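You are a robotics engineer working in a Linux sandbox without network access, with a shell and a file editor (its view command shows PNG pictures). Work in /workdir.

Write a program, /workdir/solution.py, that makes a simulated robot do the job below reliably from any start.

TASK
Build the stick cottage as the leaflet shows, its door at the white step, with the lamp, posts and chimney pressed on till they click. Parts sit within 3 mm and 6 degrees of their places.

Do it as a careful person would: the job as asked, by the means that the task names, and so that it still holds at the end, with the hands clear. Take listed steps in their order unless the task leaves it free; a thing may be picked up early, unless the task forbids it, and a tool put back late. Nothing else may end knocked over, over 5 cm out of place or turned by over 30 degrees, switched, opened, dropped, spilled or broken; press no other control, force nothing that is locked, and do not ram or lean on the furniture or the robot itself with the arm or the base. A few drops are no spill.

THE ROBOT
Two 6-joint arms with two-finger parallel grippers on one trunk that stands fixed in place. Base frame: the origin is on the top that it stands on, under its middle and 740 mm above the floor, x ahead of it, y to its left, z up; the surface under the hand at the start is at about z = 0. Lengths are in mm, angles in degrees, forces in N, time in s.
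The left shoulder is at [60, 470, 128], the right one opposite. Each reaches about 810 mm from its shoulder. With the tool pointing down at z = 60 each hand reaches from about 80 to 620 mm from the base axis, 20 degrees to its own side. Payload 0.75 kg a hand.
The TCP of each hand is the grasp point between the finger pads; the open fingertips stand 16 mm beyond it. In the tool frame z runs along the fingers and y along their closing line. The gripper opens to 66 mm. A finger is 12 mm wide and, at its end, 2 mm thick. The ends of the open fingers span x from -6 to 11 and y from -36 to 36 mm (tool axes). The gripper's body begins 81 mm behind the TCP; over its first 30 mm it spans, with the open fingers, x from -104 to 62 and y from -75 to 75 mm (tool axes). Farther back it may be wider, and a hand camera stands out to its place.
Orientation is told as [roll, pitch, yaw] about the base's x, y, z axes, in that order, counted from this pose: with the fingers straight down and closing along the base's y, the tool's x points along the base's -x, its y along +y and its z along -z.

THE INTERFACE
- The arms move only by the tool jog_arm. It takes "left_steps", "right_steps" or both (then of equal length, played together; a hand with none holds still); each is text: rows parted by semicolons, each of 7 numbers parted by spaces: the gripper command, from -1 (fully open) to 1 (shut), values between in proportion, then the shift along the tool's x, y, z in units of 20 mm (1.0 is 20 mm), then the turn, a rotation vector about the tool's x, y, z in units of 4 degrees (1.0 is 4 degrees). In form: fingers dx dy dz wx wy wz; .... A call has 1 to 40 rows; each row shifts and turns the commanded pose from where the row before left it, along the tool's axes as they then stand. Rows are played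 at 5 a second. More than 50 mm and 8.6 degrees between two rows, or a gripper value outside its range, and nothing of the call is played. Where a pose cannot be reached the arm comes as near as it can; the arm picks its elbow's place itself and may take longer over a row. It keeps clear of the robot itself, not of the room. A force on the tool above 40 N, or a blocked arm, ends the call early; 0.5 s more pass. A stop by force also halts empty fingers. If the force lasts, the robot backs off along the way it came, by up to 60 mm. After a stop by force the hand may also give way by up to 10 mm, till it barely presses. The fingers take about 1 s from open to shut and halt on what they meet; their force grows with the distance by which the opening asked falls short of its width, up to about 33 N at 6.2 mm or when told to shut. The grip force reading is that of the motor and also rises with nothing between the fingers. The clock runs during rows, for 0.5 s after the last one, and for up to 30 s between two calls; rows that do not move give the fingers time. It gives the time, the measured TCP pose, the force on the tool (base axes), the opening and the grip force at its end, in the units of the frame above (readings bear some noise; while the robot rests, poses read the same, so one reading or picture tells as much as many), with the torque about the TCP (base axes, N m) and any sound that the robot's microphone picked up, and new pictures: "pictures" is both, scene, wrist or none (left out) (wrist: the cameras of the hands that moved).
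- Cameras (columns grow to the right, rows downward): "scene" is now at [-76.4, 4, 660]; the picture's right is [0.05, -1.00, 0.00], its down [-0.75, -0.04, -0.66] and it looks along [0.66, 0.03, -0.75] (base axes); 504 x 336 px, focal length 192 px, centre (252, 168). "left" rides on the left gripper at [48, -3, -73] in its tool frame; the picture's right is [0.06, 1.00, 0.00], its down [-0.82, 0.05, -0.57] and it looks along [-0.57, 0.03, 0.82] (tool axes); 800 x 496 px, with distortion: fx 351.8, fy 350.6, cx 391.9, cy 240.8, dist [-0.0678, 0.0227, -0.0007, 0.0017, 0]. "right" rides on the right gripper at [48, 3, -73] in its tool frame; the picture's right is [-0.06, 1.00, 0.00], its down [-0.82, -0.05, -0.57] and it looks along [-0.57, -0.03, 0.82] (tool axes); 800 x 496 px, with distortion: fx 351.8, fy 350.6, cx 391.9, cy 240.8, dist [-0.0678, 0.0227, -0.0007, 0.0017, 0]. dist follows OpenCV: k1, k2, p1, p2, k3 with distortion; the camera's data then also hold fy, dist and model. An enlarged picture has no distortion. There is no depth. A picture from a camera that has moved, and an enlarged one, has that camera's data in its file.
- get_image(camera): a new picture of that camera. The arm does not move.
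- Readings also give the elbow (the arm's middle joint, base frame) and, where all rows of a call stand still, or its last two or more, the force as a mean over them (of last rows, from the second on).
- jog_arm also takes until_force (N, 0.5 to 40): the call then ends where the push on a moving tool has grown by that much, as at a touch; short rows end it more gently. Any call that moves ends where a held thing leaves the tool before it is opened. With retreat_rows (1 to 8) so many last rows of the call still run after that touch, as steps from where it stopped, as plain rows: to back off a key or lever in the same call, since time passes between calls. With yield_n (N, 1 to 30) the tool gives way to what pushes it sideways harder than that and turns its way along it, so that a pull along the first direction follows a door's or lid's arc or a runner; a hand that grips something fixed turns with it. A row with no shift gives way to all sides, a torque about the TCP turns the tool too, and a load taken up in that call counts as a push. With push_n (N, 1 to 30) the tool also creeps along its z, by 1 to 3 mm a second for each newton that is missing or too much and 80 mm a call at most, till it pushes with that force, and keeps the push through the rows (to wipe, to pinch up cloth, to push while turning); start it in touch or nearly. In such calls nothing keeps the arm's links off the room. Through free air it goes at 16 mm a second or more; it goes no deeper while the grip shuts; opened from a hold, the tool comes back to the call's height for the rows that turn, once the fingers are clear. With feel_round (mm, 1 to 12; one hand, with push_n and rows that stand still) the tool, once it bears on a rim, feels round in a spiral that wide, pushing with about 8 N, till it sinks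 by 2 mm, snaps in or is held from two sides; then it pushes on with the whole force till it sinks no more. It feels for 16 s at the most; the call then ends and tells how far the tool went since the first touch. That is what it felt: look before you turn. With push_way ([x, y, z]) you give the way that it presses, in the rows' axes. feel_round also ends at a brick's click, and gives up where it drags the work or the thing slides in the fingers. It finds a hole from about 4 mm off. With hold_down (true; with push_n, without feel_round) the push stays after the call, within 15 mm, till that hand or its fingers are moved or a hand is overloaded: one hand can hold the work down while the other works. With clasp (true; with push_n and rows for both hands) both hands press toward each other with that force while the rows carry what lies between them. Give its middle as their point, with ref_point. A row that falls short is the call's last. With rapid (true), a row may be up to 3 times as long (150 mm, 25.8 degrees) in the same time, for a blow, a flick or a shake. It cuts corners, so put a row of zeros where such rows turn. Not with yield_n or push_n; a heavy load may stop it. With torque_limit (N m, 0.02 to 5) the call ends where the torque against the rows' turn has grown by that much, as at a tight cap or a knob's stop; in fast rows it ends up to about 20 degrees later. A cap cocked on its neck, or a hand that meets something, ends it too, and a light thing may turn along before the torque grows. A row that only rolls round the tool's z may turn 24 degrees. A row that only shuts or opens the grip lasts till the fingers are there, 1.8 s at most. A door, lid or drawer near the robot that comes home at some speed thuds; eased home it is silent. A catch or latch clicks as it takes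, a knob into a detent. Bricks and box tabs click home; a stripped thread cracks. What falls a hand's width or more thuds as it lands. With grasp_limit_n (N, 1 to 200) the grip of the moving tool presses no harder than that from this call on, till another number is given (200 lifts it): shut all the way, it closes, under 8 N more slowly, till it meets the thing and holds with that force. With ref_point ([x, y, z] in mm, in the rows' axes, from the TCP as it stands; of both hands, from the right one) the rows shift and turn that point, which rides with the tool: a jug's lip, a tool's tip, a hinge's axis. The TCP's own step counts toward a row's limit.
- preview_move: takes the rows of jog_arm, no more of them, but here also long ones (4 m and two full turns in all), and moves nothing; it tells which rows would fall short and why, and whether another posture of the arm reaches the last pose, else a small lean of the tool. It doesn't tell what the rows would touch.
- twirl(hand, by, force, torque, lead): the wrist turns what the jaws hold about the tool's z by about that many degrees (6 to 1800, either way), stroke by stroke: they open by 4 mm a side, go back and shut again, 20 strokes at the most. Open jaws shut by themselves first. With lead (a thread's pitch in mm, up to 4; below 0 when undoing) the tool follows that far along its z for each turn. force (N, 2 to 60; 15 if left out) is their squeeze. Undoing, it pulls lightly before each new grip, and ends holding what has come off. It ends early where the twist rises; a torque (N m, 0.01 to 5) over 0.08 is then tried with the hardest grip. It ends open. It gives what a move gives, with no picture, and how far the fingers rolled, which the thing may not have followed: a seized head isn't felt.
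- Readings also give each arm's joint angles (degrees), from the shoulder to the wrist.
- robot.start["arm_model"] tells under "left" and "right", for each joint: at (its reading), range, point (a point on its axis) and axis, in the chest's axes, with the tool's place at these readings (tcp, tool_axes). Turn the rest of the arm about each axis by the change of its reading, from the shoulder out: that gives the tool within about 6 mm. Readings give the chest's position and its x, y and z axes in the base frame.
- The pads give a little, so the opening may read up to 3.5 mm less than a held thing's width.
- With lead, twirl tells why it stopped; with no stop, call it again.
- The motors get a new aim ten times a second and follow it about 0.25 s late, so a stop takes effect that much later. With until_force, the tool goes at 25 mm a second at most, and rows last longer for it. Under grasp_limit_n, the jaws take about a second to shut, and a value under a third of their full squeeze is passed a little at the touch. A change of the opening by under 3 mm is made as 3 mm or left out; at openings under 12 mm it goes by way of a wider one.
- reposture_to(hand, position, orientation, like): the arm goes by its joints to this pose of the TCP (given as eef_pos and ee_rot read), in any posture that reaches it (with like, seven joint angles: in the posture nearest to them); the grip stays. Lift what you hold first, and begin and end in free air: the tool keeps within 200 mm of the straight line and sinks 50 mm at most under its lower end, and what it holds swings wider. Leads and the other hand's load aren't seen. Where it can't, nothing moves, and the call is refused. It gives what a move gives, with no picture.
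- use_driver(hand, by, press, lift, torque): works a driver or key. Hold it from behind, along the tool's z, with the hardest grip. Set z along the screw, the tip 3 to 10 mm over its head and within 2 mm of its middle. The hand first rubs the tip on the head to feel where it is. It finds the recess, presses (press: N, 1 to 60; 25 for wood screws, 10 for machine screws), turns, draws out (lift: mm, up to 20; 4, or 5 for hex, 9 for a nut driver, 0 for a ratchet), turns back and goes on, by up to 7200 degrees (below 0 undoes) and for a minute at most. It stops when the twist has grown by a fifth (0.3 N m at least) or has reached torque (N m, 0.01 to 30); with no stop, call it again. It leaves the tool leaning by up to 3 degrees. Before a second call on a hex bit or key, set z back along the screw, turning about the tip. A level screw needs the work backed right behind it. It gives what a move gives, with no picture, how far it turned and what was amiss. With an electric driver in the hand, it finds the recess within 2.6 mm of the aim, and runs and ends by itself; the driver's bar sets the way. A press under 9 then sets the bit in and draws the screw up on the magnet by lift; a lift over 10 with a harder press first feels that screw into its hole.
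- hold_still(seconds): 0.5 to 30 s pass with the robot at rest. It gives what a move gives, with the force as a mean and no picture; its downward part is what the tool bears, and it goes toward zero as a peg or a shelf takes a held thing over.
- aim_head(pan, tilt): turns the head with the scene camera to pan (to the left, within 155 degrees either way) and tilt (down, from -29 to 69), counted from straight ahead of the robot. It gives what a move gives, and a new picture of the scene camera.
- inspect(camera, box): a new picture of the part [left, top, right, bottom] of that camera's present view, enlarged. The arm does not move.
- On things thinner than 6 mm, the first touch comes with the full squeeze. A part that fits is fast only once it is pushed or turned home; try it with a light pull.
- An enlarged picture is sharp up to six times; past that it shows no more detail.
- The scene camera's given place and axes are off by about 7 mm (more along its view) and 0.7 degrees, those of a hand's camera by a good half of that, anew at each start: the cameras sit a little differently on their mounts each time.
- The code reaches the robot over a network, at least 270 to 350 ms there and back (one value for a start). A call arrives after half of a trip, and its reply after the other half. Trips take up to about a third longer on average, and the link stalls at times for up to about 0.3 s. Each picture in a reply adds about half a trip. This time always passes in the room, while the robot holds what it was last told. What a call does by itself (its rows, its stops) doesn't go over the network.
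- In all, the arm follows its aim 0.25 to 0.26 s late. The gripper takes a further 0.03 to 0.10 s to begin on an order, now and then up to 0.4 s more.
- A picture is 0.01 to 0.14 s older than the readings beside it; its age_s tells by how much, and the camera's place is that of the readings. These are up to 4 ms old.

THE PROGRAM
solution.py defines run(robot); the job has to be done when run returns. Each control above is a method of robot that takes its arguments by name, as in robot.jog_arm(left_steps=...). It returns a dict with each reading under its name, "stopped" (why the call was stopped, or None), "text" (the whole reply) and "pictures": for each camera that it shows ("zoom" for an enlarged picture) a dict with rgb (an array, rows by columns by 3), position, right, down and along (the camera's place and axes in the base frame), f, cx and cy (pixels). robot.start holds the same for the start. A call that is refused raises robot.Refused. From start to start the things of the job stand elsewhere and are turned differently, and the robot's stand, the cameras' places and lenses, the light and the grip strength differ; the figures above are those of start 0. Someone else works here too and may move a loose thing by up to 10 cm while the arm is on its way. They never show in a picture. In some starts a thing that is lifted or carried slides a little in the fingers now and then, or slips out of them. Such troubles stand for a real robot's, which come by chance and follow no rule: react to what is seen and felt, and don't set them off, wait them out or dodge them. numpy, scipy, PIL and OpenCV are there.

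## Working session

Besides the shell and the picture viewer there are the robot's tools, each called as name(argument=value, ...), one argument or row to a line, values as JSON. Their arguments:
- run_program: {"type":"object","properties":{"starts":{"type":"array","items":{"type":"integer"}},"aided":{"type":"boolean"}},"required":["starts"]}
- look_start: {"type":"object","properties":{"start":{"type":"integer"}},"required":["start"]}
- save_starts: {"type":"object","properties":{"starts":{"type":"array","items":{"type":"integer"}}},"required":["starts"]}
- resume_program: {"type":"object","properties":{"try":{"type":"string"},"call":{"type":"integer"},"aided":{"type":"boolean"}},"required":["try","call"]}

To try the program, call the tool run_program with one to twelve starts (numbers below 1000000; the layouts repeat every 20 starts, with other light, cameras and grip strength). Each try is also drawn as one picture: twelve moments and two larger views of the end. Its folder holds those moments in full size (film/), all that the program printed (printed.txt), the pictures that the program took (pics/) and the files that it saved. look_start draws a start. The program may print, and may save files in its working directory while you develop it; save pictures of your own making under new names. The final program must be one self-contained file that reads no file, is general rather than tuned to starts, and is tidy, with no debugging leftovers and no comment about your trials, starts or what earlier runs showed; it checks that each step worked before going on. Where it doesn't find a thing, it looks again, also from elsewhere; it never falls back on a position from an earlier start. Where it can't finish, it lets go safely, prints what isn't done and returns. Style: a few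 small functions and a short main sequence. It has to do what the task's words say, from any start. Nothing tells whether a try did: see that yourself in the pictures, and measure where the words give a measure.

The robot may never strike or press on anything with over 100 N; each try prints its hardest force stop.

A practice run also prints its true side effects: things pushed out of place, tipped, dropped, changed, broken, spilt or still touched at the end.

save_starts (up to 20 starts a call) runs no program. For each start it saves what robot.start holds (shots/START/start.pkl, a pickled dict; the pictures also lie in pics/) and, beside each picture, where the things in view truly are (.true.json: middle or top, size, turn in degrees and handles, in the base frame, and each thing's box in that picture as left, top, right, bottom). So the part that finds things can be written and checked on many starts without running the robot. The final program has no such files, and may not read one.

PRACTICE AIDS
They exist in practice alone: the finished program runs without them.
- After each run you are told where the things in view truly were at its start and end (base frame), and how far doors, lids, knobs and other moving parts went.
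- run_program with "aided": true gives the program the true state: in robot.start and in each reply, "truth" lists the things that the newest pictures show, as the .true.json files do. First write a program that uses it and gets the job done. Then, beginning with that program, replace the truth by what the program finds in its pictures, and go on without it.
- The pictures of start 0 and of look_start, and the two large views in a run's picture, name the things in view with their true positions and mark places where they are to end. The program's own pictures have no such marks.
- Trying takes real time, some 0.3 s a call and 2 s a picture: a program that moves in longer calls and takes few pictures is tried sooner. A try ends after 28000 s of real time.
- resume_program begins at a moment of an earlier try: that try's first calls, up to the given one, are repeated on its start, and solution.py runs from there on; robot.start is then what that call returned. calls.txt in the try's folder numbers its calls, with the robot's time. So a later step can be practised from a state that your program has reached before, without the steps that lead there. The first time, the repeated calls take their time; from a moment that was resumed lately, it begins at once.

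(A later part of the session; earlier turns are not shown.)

View /tmp/v/sheet.png

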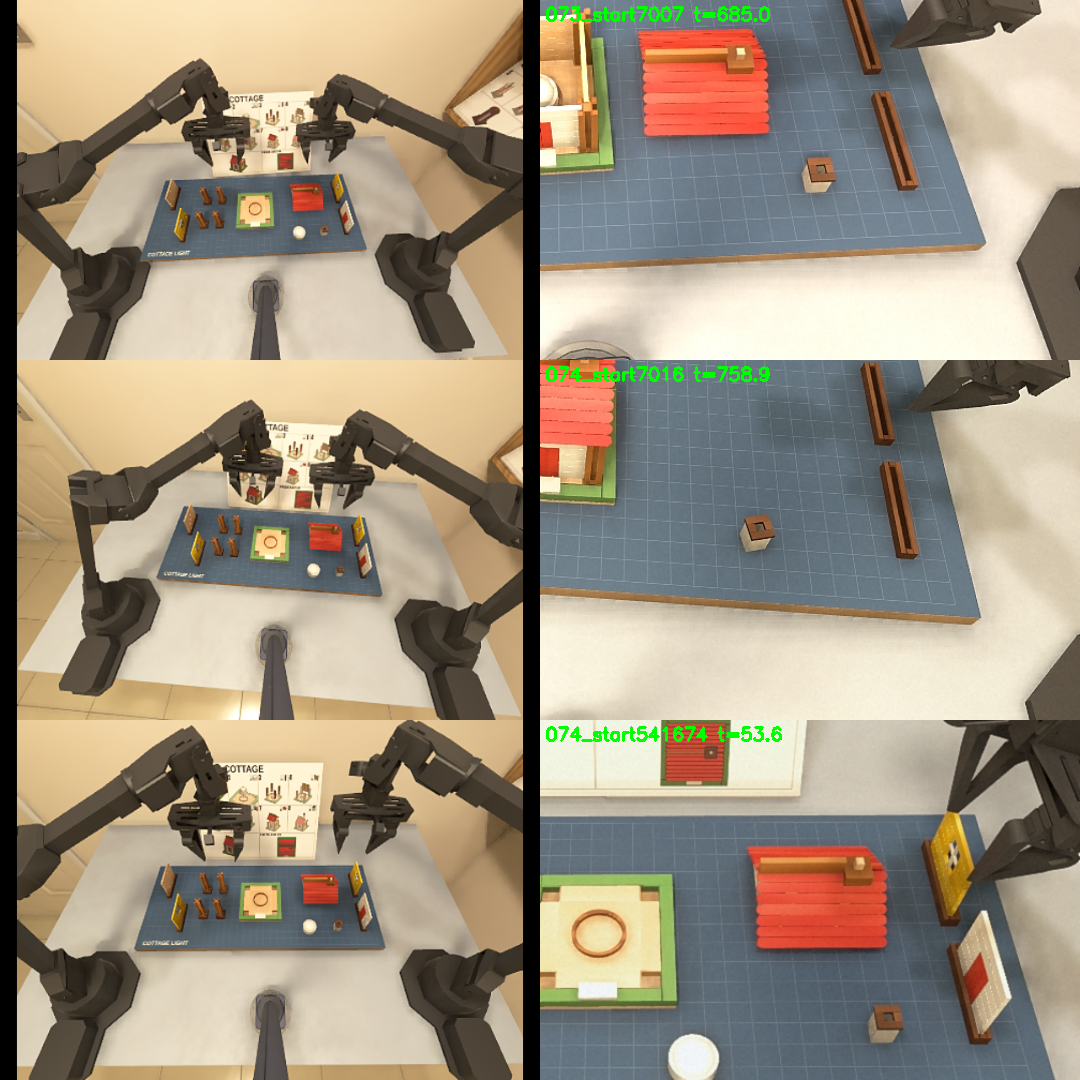

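View /workdir/runs/074_start7019/film.png

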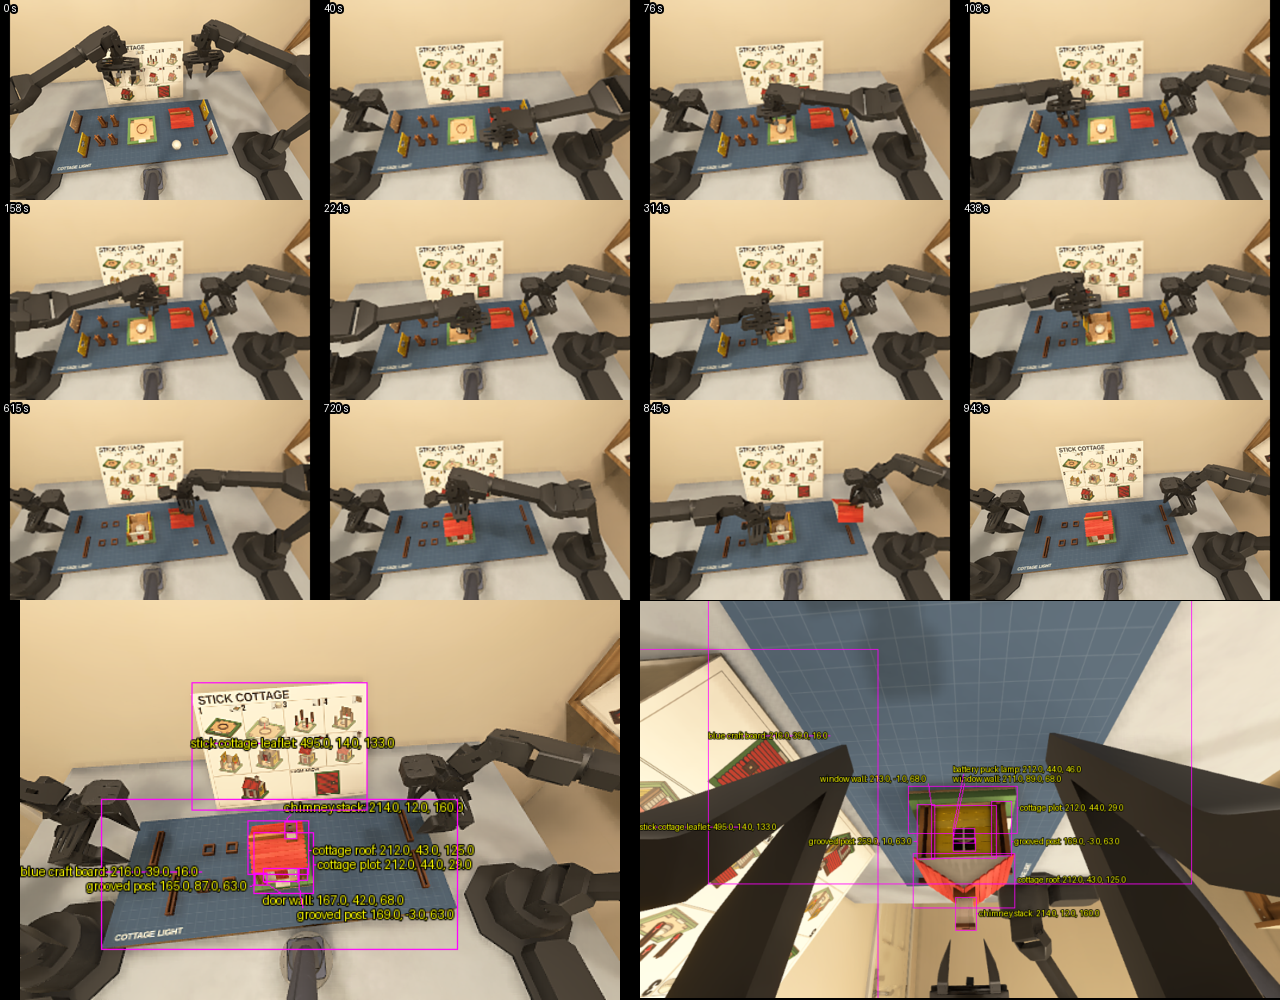

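run_program(
  starts=[652781,763899,874906,985017,196128,207239,318342,429453,530564,641675,752786,863890],
)

```text
start 652781: the program ran to its end; ended at 1935 s after 896 calls; force stops 0; side effects: none; picture: runs/075_start652781/film.png
truly, at the start (base frame, mm): cottage plot middle [315.0, 52.0, 29.0], turned -90.0 degrees; plain wall middle [376.0, 357.0, 54.0], turned 0.0 degrees; window wall middle [259.0, 296.0, 54.0], turned 0.0 degrees; window wall middle [378.0, -263.0, 54.0], turned 0.0 degrees; door wall middle [261.0, -264.0, 54.0], turned 0.0 degrees; cottage roof middle [361.0, -143.0, 50.0], turned -90.0 degrees; battery puck lamp middle [226.0, -99.0, 32.0], turned -90.0 degrees; grooved post middle [270.0, 176.0, 59.0], turned -90.0 degrees; grooved post middle [360.0, 177.0, 59.0], turned -90.0 degrees; grooved post middle [269.0, 231.0, 59.0], turned -90.0 degrees; grooved post middle [359.0, 232.0, 59.0], turned -90.0 degrees; chimney stack middle [226.0, -184.0, 34.0], turned -90.0 degrees; blue craft board middle [315.0, 52.0, 16.0], turned -90.0 degrees; stick cottage leaflet middle [587.0, -18.0, 133.0], turned -90.0 degrees
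truly, at the end (base frame, mm): cottage plot middle [313.0, 52.0, 29.0], turned -89.0 degrees; plain wall middle [358.0, 52.0, 68.0], turned 91.0 degrees; window wall middle [312.0, 97.0, 68.0], turned 1.0 degrees; window wall middle [313.0, 7.0, 68.0], turned 1.0 degrees; door wall middle [268.0, 51.0, 68.0], turned 91.0 degrees; cottage roof middle [314.0, 51.0, 125.0], turned -89.0 degrees; battery puck lamp middle [313.0, 52.0, 46.0], turned -89.0 degrees; grooved post middle [268.0, 6.0, 63.0], turned -89.0 degrees; grooved post middle [358.0, 7.0, 63.0], turned -89.0 degrees; grooved post middle [267.0, 96.0, 63.0], turned -89.0 degrees; grooved post middle [357.0, 97.0, 63.0], turned -90.0 degrees; chimney stack middle [314.0, 20.0, 160.0], turned -89.0 degrees; blue craft board middle [315.0, 52.0, 16.0], turned -90.0 degrees; stick cottage leaflet middle [587.0, -18.0, 133.0], turned -90.0 degrees
Only 5 of the 6 parts that were pressed on are heard to hold.

start 763899: the program ran to its end; ended at 250 s after 107 calls; force stops 0; side effects: none; picture: runs/075_start763899/film.png
truly, at the start (base frame, mm): cottage plot middle [216.0, 39.0, 29.0], turned -89.0 degrees; plain wall middle [275.0, 345.0, 54.0], turned 1.0 degrees; window wall middle [158.0, 283.0, 54.0], turned 1.0 degrees; window wall middle [281.0, -275.0, 54.0], turned 1.0 degrees; door wall middle [164.0, -277.0, 54.0], turned 1.0 degrees; cottage roof middle [263.0, -156.0, 50.0], turned -89.0 degrees; battery puck lamp middle [127.0, -112.0, 32.0], turned -89.0 degrees; grooved post middle [169.0, 164.0, 59.0], turned -89.0 degrees; grooved post middle [259.0, 164.0, 59.0], turned -89.0 degrees; grooved post middle [169.0, 219.0, 59.0], turned -89.0 degrees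; grooved post middle [259.0, 219.0, 59.0], turned -89.0 degrees; chimney stack middle [128.0, -197.0, 34.0], turned -89.0 degrees; stick cottage leaflet middle [495.0, 14.0, 133.0], turned -88.0 degrees; blue craft board middle [216.0, 39.0, 16.0], turned -89.0 degrees
truly, at the end (base frame, mm): cottage plot middle [215.0, 40.0, 29.0], turned -89.0 degrees; plain wall middle [275.0, 345.0, 54.0], turned 1.0 degrees; window wall middle [158.0, 283.0, 54.0], turned 1.0 degrees; window wall middle [281.0, -275.0, 54.0], turned 1.0 degrees; door wall middle [164.0, -277.0, 54.0], turned 1.0 degrees; cottage roof middle [263.0, -156.0, 50.0], turned -89.0 degrees; battery puck lamp middle [215.0, 40.0, 46.0], turned -77.0 degrees; grooved post middle [169.0, 164.0, 59.0], turned -89.0 degrees; grooved post middle [259.0, 164.0, 59.0], turned -89.0 degrees; grooved post middle [169.0, 219.0, 59.0], turned -89.0 degrees; grooved post middle [259.0, 219.0, 59.0], turned -89.0 degrees; chimney stack middle [128.0, -197.0, 34.0], turned -89.0 degrees; blue craft board middle [216.0, 39.0, 16.0], turned -89.0 degrees; stick cottage leaflet middle [495.0, 14.0, 133.0], turned -88.0 degrees
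Setback with the back right post: it is not where it was. Looking again.
Setback with the back right post: it is not where it was. Looking again.
Setback with the back right post: it is not where it was. Looking again.
Setback with the back right post: it is not where it was. Looking again.
Setback with the back right post: it is not where it was. Looking again.
Stopped at the back right post: it could not be put in place. Not built in: back right post, front right post, back left post, front left post, plain wall, left window wall, right window wall, door wall, roof, chimney

start 874906: the program ran to its end; ended at 684 s after 350 calls; force stops 0; side effects: none; picture: runs/075_start874906/film.png
truly, at the start (base frame, mm): cottage plot middle [364.0, -20.0, 29.0], turned -90.0 degrees; plain wall middle [426.0, 285.0, 54.0], turned 0.0 degrees; window wall middle [309.0, 225.0, 54.0], turned 0.0 degrees; window wall middle [426.0, -335.0, 54.0], turned 0.0 degrees; door wall middle [309.0, -335.0, 54.0], turned 0.0 degrees; cottage roof middle [409.0, -215.0, 50.0], turned -90.0 degrees; battery puck lamp middle [274.0, -170.0, 32.0], turned -90.0 degrees; grooved post middle [319.0, 105.0, 59.0], turned -90.0 degrees; grooved post middle [409.0, 105.0, 59.0], turned -90.0 degrees; grooved post middle [319.0, 160.0, 59.0], turned -90.0 degrees; grooved post middle [409.0, 160.0, 59.0], turned -90.0 degrees; chimney stack middle [274.0, -255.0, 34.0], turned -90.0 degrees; blue craft board middle [364.0, -20.0, 16.0], turned -90.0 degrees; stick cottage leaflet middle [638.0, -30.0, 133.0], turned -93.0 degrees
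truly, at the end (base frame, mm): cottage plot middle [362.0, -16.0, 29.0], turned -91.0 degrees; plain wall middle [407.0, -16.0, 68.0], turned -91.0 degrees; window wall middle [362.0, 30.0, 68.0], turned -1.0 degrees; window wall middle [362.0, -60.0, 68.0], turned -1.0 degrees; door wall middle [317.0, -16.0, 68.0], turned 90.0 degrees; cottage roof middle [362.0, -16.0, 125.0], turned -91.0 degrees; battery puck lamp middle [362.0, -16.0, 46.0], turned -91.0 degrees; grooved post middle [316.0, -60.0, 63.0], turned -91.0 degrees; grooved post middle [406.0, -61.0, 63.0], turned -91.0 degrees; grooved post middle [318.0, 30.0, 63.0], turned -90.0 degrees; grooved post middle [408.0, 29.0, 63.0], turned -91.0 degrees; chimney stack middle [362.0, -47.0, 160.0], turned -91.0 degrees; blue craft board middle [364.0, -20.0, 16.0], turned -90.0 degrees; stick cottage leaflet middle [638.0, -30.0, 133.0], turned -93.0 degrees

start 985017: the program ran to its end; ended at 751 s after 382 calls; force stops 0; side effects: none; picture: runs/075_start985017/film.png
truly, at the start (base frame, mm): cottage plot middle [314.0, 30.0, 29.0], turned -90.0 degrees; plain wall middle [376.0, 335.0, 54.0], turned 0.0 degrees; window wall middle [259.0, 275.0, 54.0], turned 0.0 degrees; window wall middle [376.0, -285.0, 54.0], turned 0.0 degrees; door wall middle [259.0, -285.0, 54.0], turned 0.0 degrees; cottage roof middle [359.0, -165.0, 50.0], turned -90.0 degrees; battery puck lamp middle [224.0, -120.0, 32.0], turned -90.0 degrees; grooved post middle [269.0, 155.0, 59.0], turned -90.0 degrees; grooved post middle [359.0, 155.0, 59.0], turned -90.0 degrees; grooved post middle [269.0, 210.0, 59.0], turned -90.0 degrees; grooved post middle [359.0, 210.0, 59.0],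 turned -90.0 degrees; chimney stack middle [224.0, -205.0, 34.0], turned -90.0 degrees; blue craft board middle [314.0, 30.0, 16.0], turned -90.0 degrees; stick cottage leaflet middle [590.0, 9.0, 133.0], turned -87.0 degrees
truly, at the end (base frame, mm): cottage plot middle [317.0, 33.0, 29.0], turned -91.0 degrees; plain wall middle [362.0, 33.0, 68.0], turned 89.0 degrees; window wall middle [317.0, 78.0, 68.0], turned -1.0 degrees; window wall middle [316.0, -11.0, 68.0], turned -1.0 degrees; door wall middle [271.0, 34.0, 68.0], turned 89.0 degrees; cottage roof middle [317.0, 33.0, 125.0], turned -91.0 degrees; battery puck lamp middle [317.0, 33.0, 46.0], turned -91.0 degrees; grooved post middle [271.0, -11.0, 63.0], turned -90.0 degrees; grooved post middle [361.0, -12.0, 63.0], turned -91.0 degrees; grooved post middle [272.0, 79.0, 63.0], turned -91.0 degrees; grooved post middle [362.0, 78.0, 63.0], turned -91.0 degrees; chimney stack middle [316.0, 2.0, 160.0], turned -91.0 degrees; blue craft board middle [314.0, 30.0, 16.0], turned -90.0 degrees; stick cottage leaflet middle [590.0, 9.0, 133.0], turned -87.0 degrees

start 196128: the program ran to its end; ended at 759 s after 397 calls; force stops 0; side effects: none; picture: runs/075_start196128/film.png
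truly, at the start (base frame, mm): cottage plot middle [264.0, -20.0, 29.0], turned -90.0 degrees; plain wall middle [326.0, 285.0, 54.0], turned 0.0 degrees; window wall middle [209.0, 225.0, 54.0], turned 0.0 degrees; window wall middle [326.0, -335.0, 54.0], turned 0.0 degrees; door wall middle [209.0, -335.0, 54.0], turned 0.0 degrees; cottage roof middle [309.0, -215.0, 50.0], turned -90.0 degrees; battery puck lamp middle [174.0, -170.0, 32.0], turned -90.0 degrees; grooved post middle [219.0, 105.0, 59.0], turned -90.0 degrees; grooved post middle [309.0, 105.0, 59.0], turned -90.0 degrees; grooved post middle [219.0, 160.0, 59.0], turned -90.0 degrees; grooved post middle [309.0, 160.0, 59.0], turned -90.0 degrees; chimney stack middle [174.0, -255.0, 34.0], turned -90.0 degrees; blue craft board middle [264.0, -20.0, 16.0], turned -90.0 degrees; stick cottage leaflet middle [548.0, 2.0, 133.0], turned -89.0 degrees
truly, at the end (base frame, mm): cottage plot middle [263.0, -18.0, 29.0], turned -89.0 degrees; plain wall middle [308.0, -16.0, 68.0], turned -89.0 degrees; window wall middle [262.0, 28.0, 68.0], turned 1.0 degrees; window wall middle [264.0, -62.0, 68.0], turned 1.0 degrees; door wall middle [218.0, -19.0, 68.0], turned 91.0 degrees; cottage roof middle [263.0, -17.0, 125.0], turned -88.0 degrees; battery puck lamp middle [263.0, -18.0, 46.0], turned -88.0 degrees; grooved post middle [219.0, -63.0, 63.0], turned -89.0 degrees; grooved post middle [309.0, -62.0, 63.0], turned -90.0 degrees; grooved post middle [217.0, 27.0, 63.0], turned -89.0 degrees; grooved post middle [307.0, 28.0, 63.0], turned -89.0 degrees; chimney stack middle [264.0, -48.0, 160.0], turned -88.0 degrees; blue craft board middle [264.0, -20.0, 16.0], turned -90.0 degrees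; stick cottage leaflet middle [548.0, 2.0, 133.0], turned -89.0 degrees
Setback with the roof: the right arm was stopped on its way. Looking again.

start 207239: the program ran to its end; ended at 778 s after 381 calls; force stops 0; side effects: none; picture: runs/075_start207239/film.png
truly, at the start (base frame, mm): cottage plot middle [216.0, 39.0, 29.0], turned -89.0 degrees; plain wall middle [275.0, 345.0, 54.0], turned 1.0 degrees; window wall middle [158.0, 283.0, 54.0], turned 1.0 degrees; window wall middle [281.0, -275.0, 54.0], turned 1.0 degrees; door wall middle [164.0, -277.0, 54.0], turned 1.0 degrees; cottage roof middle [263.0, -156.0, 50.0], turned -89.0 degrees; battery puck lamp middle [127.0, -112.0, 32.0], turned -89.0 degrees; grooved post middle [169.0, 163.0, 59.0], turned -89.0 degrees; grooved post middle [259.0, 164.0, 59.0], turned -89.0 degrees; grooved post middle [169.0, 218.0, 59.0], turned -89.0 degrees; grooved post middle [259.0, 219.0, 59.0], turned -89.0 degrees; chimney stack middle [128.0, -197.0, 34.0], turned -89.0 degrees; stick cottage leaflet middle [495.0, 14.0, 133.0], turned -88.0 degrees; blue craft board middle [216.0, 39.0, 16.0], turned -89.0 degrees
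truly, at the end (base frame, mm): cottage plot middle [211.0, 48.0, 29.0], turned -89.0 degrees; plain wall middle [256.0, 48.0, 68.0], turned -88.0 degrees; window wall middle [210.0, 92.0, 68.0], turned 1.0 degrees; window wall middle [211.0, 3.0, 68.0], turned 1.0 degrees; door wall middle [166.0, 47.0, 68.0], turned 91.0 degrees; cottage roof middle [211.0, 47.0, 125.0], turned -88.0 degrees; battery puck lamp middle [211.0, 48.0, 46.0], turned -53.0 degrees; grooved post middle [167.0, 2.0, 63.0], turned -87.0 degrees; grooved post middle [257.0, 4.0, 63.0], turned -89.0 degrees; grooved post middle [165.0, 92.0, 63.0], turned -88.0 degrees; grooved post middle [255.0, 94.0, 63.0], turned -89.0 degrees; chimney stack middle [212.0, 16.0, 160.0], turned -89.0 degrees; blue craft board middle [216.0, 39.0, 16.0], turned -89.0 degrees; stick cottage leaflet middle [495.0, 14.0, 133.0], turned -88.0 degrees
Setback with the lamp: it is not where it was. Looking again.

start 318342: the program ran to its end; ended at 734 s after 372 calls; force stops 0; side effects: none; picture: runs/075_start318342/film.png
truly, at the start (base frame, mm): cottage plot middle [317.0, 17.0, 29.0], turned -89.0 degrees; plain wall middle [375.0, 323.0, 54.0], turned 1.0 degrees; window wall middle [258.0, 261.0, 54.0], turned 1.0 degrees; window wall middle [384.0, -297.0, 54.0], turned 1.0 degrees; door wall middle [267.0, -299.0, 54.0], turned 1.0 degrees; cottage roof middle [365.0, -177.0, 50.0], turned -89.0 degrees; battery puck lamp middle [230.0, -134.0, 32.0], turned -89.0 degrees; grooved post middle [270.0, 141.0, 59.0], turned -89.0 degrees; grooved post middle [360.0, 143.0, 59.0], turned -89.0 degrees; grooved post middle [269.0, 196.0, 59.0], turned -89.0 degrees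; grooved post middle [359.0, 198.0, 59.0], turned -89.0 degrees; chimney stack middle [231.0, -219.0, 34.0], turned -89.0 degrees; blue craft board middle [317.0, 17.0, 16.0], turned -89.0 degrees; stick cottage leaflet middle [589.0, 16.0, 133.0], turned -90.0 degrees
truly, at the end (base frame, mm): cottage plot middle [316.0, 20.0, 29.0], turned -88.0 degrees; plain wall middle [361.0, 21.0, 68.0], turned -88.0 degrees; window wall middle [315.0, 65.0, 68.0], turned 2.0 degrees; window wall middle [317.0, -25.0, 68.0], turned 2.0 degrees; door wall middle [271.0, 19.0, 68.0], turned 92.0 degrees; cottage roof middle [315.0, 20.0, 125.0], turned -88.0 degrees; battery puck lamp middle [316.0, 20.0, 46.0], turned -89.0 degrees; grooved post middle [272.0, -26.0, 63.0], turned -89.0 degrees; grooved post middle [362.0, -23.0, 63.0], turned -87.0 degrees; grooved post middle [269.0, 64.0, 63.0], turned -88.0 degrees; grooved post middle [359.0, 67.0, 63.0], turned -89.0 degrees; chimney stack middle [316.0, -11.0, 160.0], turned -88.0 degrees; blue craft board middle [317.0, 17.0, 16.0], turned -89.0 degrees; stick cottage leaflet middle [589.0, 16.0, 133.0], turned -90.0 degrees

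start 429453: the program ran to its end; ended at 817 s after 423 calls; force stops 0; side effects: none; picture: runs/075_start429453/film.png
truly, at the start (base frame, mm): cottage plot middle [364.0, 80.0, 29.0], turned -90.0 degrees; plain wall middle [426.0, 385.0, 54.0], turned 0.0 degrees; window wall middle [309.0, 325.0, 54.0], turned 0.0 degrees; window wall middle [426.0, -235.0, 54.0], turned 0.0 degrees; door wall middle [309.0, -235.0, 54.0], turned 0.0 degrees; cottage roof middle [409.0, -115.0, 50.0], turned -90.0 degrees; battery puck lamp middle [274.0, -70.0, 32.0], turned -90.0 degrees; grooved post middle [319.0, 205.0, 59.0], turned -90.0 degrees; grooved post middle [409.0, 205.0, 59.0], turned -90.0 degrees; grooved post middle [319.0, 260.0, 59.0], turned -90.0 degrees; grooved post middle [409.0, 260.0, 59.0], turned -90.0 degrees; chimney stack middle [274.0, -155.0, 34.0], turned -90.0 degrees; blue craft board middle [364.0, 80.0, 16.0], turned -90.0 degrees; stick cottage leaflet middle [646.0, 179.0, 133.0], turned -89.0 degrees
truly, at the end (base frame, mm): cottage plot middle [363.0, 82.0, 29.0], turned -89.0 degrees; plain wall middle [408.0, 83.0, 68.0], turned 91.0 degrees; window wall middle [362.0, 127.0, 68.0], turned 1.0 degrees; window wall middle [364.0, 37.0, 68.0], turned 1.0 degrees; door wall middle [318.0, 81.0, 68.0], turned 91.0 degrees; cottage roof middle [363.0, -212.0, 58.0], turned -90.0 degrees; battery puck lamp middle [363.0, 82.0, 46.0], turned -88.0 degrees; grooved post middle [319.0, 36.0, 63.0], turned -89.0 degrees; grooved post middle [409.0, 37.0, 63.0], turned -89.0 degrees; grooved post middle [317.0, 126.0, 63.0], turned -89.0 degrees; grooved post middle [407.0, 127.0, 63.0], turned -90.0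 degrees; chimney stack middle [363.0, -233.0, 101.0], turned -90.0 degrees; blue craft board middle [364.0, 80.0, 16.0], turned -90.0 degrees; stick cottage leaflet middle [646.0, 179.0, 133.0], turned -89.0 degrees
Stopped at the roof: it is not in the fingers. Not built in: roof
Only 5 of the 6 parts that were pressed on are heard to hold.

start 530564: the program ran to its end; ended at 744 s after 361 calls; force stops 0; side effects: none; picture: runs/075_start530564/film.png
truly, at the start (base frame, mm): cottage plot middle [364.0, 80.0, 29.0], turned -90.0 degrees; plain wall middle [426.0, 385.0, 54.0], turned 0.0 degrees; window wall middle [309.0, 325.0, 54.0], turned 0.0 degrees; window wall middle [426.0, -235.0, 54.0], turned 0.0 degrees; door wall middle [309.0, -235.0, 54.0], turned 0.0 degrees; cottage roof middle [409.0, -115.0, 50.0], turned -90.0 degrees; battery puck lamp middle [274.0, -70.0, 32.0], turned -90.0 degrees; grooved post middle [319.0, 205.0, 59.0], turned -90.0 degrees; grooved post middle [409.0, 205.0, 59.0], turned -90.0 degrees; grooved post middle [319.0, 260.0, 59.0], turned -90.0 degrees; grooved post middle [409.0, 260.0, 59.0], turned -90.0 degrees; chimney stack middle [274.0, -155.0, 34.0], turned -90.0 degrees; blue craft board middle [364.0, 80.0, 16.0], turned -90.0 degrees; stick cottage leaflet middle [638.0, -18.0, 133.0], turned -88.0 degrees
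truly, at the end (base frame, mm): cottage plot middle [359.0, 82.0, 29.0], turned -90.0 degrees; plain wall middle [405.0, 81.0, 68.0], turned 90.0 degrees; window wall middle [359.0, 127.0, 68.0], turned 0.0 degrees; window wall middle [360.0, 36.0, 68.0], turned 0.0 degrees; door wall middle [314.0, 81.0, 68.0], turned 90.0 degrees; cottage roof middle [360.0, 82.0, 125.0], turned -90.0 degrees; battery puck lamp middle [359.0, 82.0, 46.0], turned -89.0 degrees; grooved post middle [315.0, 36.0, 63.0], turned -90.0 degrees; grooved post middle [405.0, 37.0, 63.0], turned -90.0 degrees; grooved post middle [314.0, 126.0, 63.0], turned -89.0 degrees; grooved post middle [404.0, 127.0, 63.0], turned -91.0 degrees; chimney stack middle [360.0, 51.0, 160.0], turned -91.0 degrees; blue craft board middle [364.0, 80.0, 16.0], turned -90.0 degrees; stick cottage leaflet middle [638.0, -18.0, 133.0], turned -88.0 degrees

start 641675: the program ran to its end; ended at 755 s after 384 calls; force stops 0; side effects: none; picture: runs/075_start641675/film.png
truly, at the start (base frame, mm): cottage plot middle [214.0, -20.0, 29.0], turned -90.0 degrees; plain wall middle [276.0, 285.0, 54.0], turned 0.0 degrees; window wall middle [159.0, 225.0, 54.0], turned 0.0 degrees; window wall middle [276.0, -335.0, 54.0], turned 0.0 degrees; door wall middle [159.0, -335.0, 54.0], turned 0.0 degrees; cottage roof middle [259.0, -215.0, 50.0], turned -90.0 degrees; battery puck lamp middle [124.0, -170.0, 32.0], turned -90.0 degrees; grooved post middle [169.0, 105.0, 59.0], turned -90.0 degrees; grooved post middle [259.0, 105.0, 59.0], turned -90.0 degrees; grooved post middle [169.0, 160.0, 59.0], turned -90.0 degrees; grooved post middle [259.0, 160.0, 59.0], turned -90.0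 degrees; chimney stack middle [124.0, -255.0, 34.0], turned -90.0 degrees; blue craft board middle [214.0, -20.0, 16.0], turned -90.0 degrees; stick cottage leaflet middle [490.0, -65.0, 133.0], turned -92.0 degrees
truly, at the end (base frame, mm): cottage plot middle [212.0, -17.0, 29.0], turned -90.0 degrees; plain wall middle [257.0, -16.0, 68.0], turned -90.0 degrees; window wall middle [212.0, 28.0, 68.0], turned 0.0 degrees; window wall middle [212.0, -61.0, 68.0], turned 0.0 degrees; door wall middle [167.0, -16.0, 68.0], turned 90.0 degrees; cottage roof middle [212.0, -17.0, 125.0], turned -90.0 degrees; battery puck lamp middle [212.0, -17.0, 46.0], turned -91.0 degrees; grooved post middle [167.0, -61.0, 63.0], turned -89.0 degrees; grooved post middle [257.0, -62.0, 63.0], turned -90.0 degrees; grooved post middle [167.0, 29.0, 63.0], turned -90.0 degrees; grooved post middle [257.0, 28.0, 63.0], turned -91.0 degrees; chimney stack middle [211.0, -48.0, 160.0], turned -91.0 degrees; blue craft board middle [214.0, -20.0, 16.0], turned -90.0 degrees; stick cottage leaflet middle [490.0, -65.0, 133.0], turned -92.0 degrees

start 752786: the program ran to its end; ended at 792 s after 379 calls; force stops 0; side effects: none; picture: runs/075_start752786/film.png
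truly, at the start (base frame, mm): cottage plot middle [364.0, -20.0, 29.0], turned -90.0 degrees; plain wall middle [426.0, 285.0, 54.0], turned 0.0 degrees; window wall middle [309.0, 225.0, 54.0], turned 0.0 degrees; window wall middle [426.0, -335.0, 54.0], turned 0.0 degrees; door wall middle [309.0, -335.0, 54.0], turned 0.0 degrees; cottage roof middle [409.0, -215.0, 50.0], turned -90.0 degrees; battery puck lamp middle [274.0, -170.0, 32.0], turned -90.0 degrees; grooved post middle [319.0, 105.0, 59.0], turned -90.0 degrees; grooved post middle [409.0, 105.0, 59.0], turned -90.0 degrees; grooved post middle [319.0, 160.0, 59.0], turned -90.0 degrees; grooved post middle [409.0, 160.0, 59.0], turned -90.0 degrees; chimney stack middle [274.0, -255.0, 34.0], turned -90.0 degrees; blue craft board middle [364.0, -20.0, 16.0], turned -90.0 degrees; stick cottage leaflet middle [638.0, -30.0, 133.0], turned -93.0 degrees
truly, at the end (base frame, mm): cottage plot middle [365.0, -14.0, 29.0], turned -89.0 degrees; plain wall middle [410.0, -12.0, 68.0], turned -89.0 degrees; window wall middle [364.0, 31.0, 68.0], turned 1.0 degrees; window wall middle [366.0, -58.0, 68.0], turned 1.0 degrees; door wall middle [320.0, -15.0, 68.0], turned 91.0 degrees; cottage roof middle [365.0, -14.0, 125.0], turned -89.0 degrees; battery puck lamp middle [365.0, -14.0, 46.0], turned -89.0 degrees; grooved post middle [321.0, -59.0, 63.0], turned -89.0 degrees; grooved post middle [411.0, -58.0, 63.0], turned -90.0 degrees; grooved post middle [319.0, 31.0, 63.0], turned -89.0 degrees; grooved post middle [409.0, 32.0, 63.0], turned -89.0 degrees; chimney stack middle [365.0, -45.0, 160.0], turned -89.0 degrees; blue craft board middle [364.0, -20.0, 16.0], turned -90.0 degrees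; stick cottage leaflet middle [638.0, -30.0, 133.0], turned -93.0 degrees

start 863890: the program ran to its end; ended at 744 s after 362 calls; force stops 0; side effects: none; picture: runs/075_start863890/film.png
truly, at the start (base frame, mm): cottage plot middle [314.0, -20.0, 29.0], turned -90.0 degrees; plain wall middle [376.0, 285.0, 54.0], turned 0.0 degrees; window wall middle [259.0, 225.0, 54.0], turned 0.0 degrees; window wall middle [376.0, -335.0, 54.0], turned 0.0 degrees; door wall middle [259.0, -335.0, 54.0], turned 0.0 degrees; cottage roof middle [359.0, -215.0, 50.0], turned -90.0 degrees; battery puck lamp middle [224.0, -170.0, 32.0], turned -90.0 degrees; grooved post middle [269.0, 105.0, 59.0], turned -90.0 degrees; grooved post middle [359.0, 105.0, 59.0], turned -90.0 degrees; grooved post middle [269.0, 160.0, 59.0], turned -90.0 degrees; grooved post middle [359.0, 160.0, 59.0], turned -90.0 degrees; chimney stack middle [224.0, -255.0, 34.0], turned -90.0 degrees; blue craft board middle [314.0, -20.0, 16.0], turned -90.0 degrees; stick cottage leaflet middle [595.0, -9.0, 133.0], turned -92.0 degrees
truly, at the end (base frame, mm): cottage plot middle [312.0, -20.0, 29.0], turned -89.0 degrees; plain wall middle [357.0, -19.0, 68.0], turned -89.0 degrees; window wall middle [311.0, 25.0, 68.0], turned 1.0 degrees; window wall middle [313.0, -64.0, 68.0], turned 1.0 degrees; door wall middle [267.0, -20.0, 68.0], turned 91.0 degrees; cottage roof middle [311.0, -20.0, 125.0], turned -89.0 degrees; battery puck lamp middle [312.0, -20.0, 46.0], turned -90.0 degrees; grooved post middle [267.0, -65.0, 63.0], turned -89.0 degrees; grooved post middle [357.0, -64.0, 63.0], turned -89.0 degrees; grooved post middle [266.0, 25.0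, 63.0], turned -89.0 degrees; grooved post middle [356.0, 26.0, 63.0], turned -90.0 degrees; chimney stack middle [312.0, -51.0, 160.0], turned -89.0 degrees; blue craft board middle [314.0, -20.0, 16.0], turned -90.0 degrees; stick cottage leaflet middle [595.0, -9.0, 133.0], turned -92.0 degrees
```

```bash
cd /workdir && ls && md5sum solution.py dev_bak_0240/final.py && wc -l solution.py && ls runs | tail -15
```

```text
__pycache__
ch
chk
dev
dev_bak_0050
dev_bak_0240
dev_bak_0930
dev_bak_1445
dev_bak_1615
dev_bak_1820
dev_bak_2010
dev_bak_2140
lg
mk
mkfinal
pics
py
runs
shots
solution.py
start0
6fef7fd34fb720dacb47837c09bff699  solution.py
6fef7fd34fb720dacb47837c09bff699  dev_bak_0240/final.py
1137 solution.py
074_start7017
074_start7018
074_start7019
075_start196128
075_start207239
075_start318342
075_start429453
075_start530564
075_start641675
075_start652781
075_start752786
075_start763899
075_start863890
075_start874906
075_start985017
```

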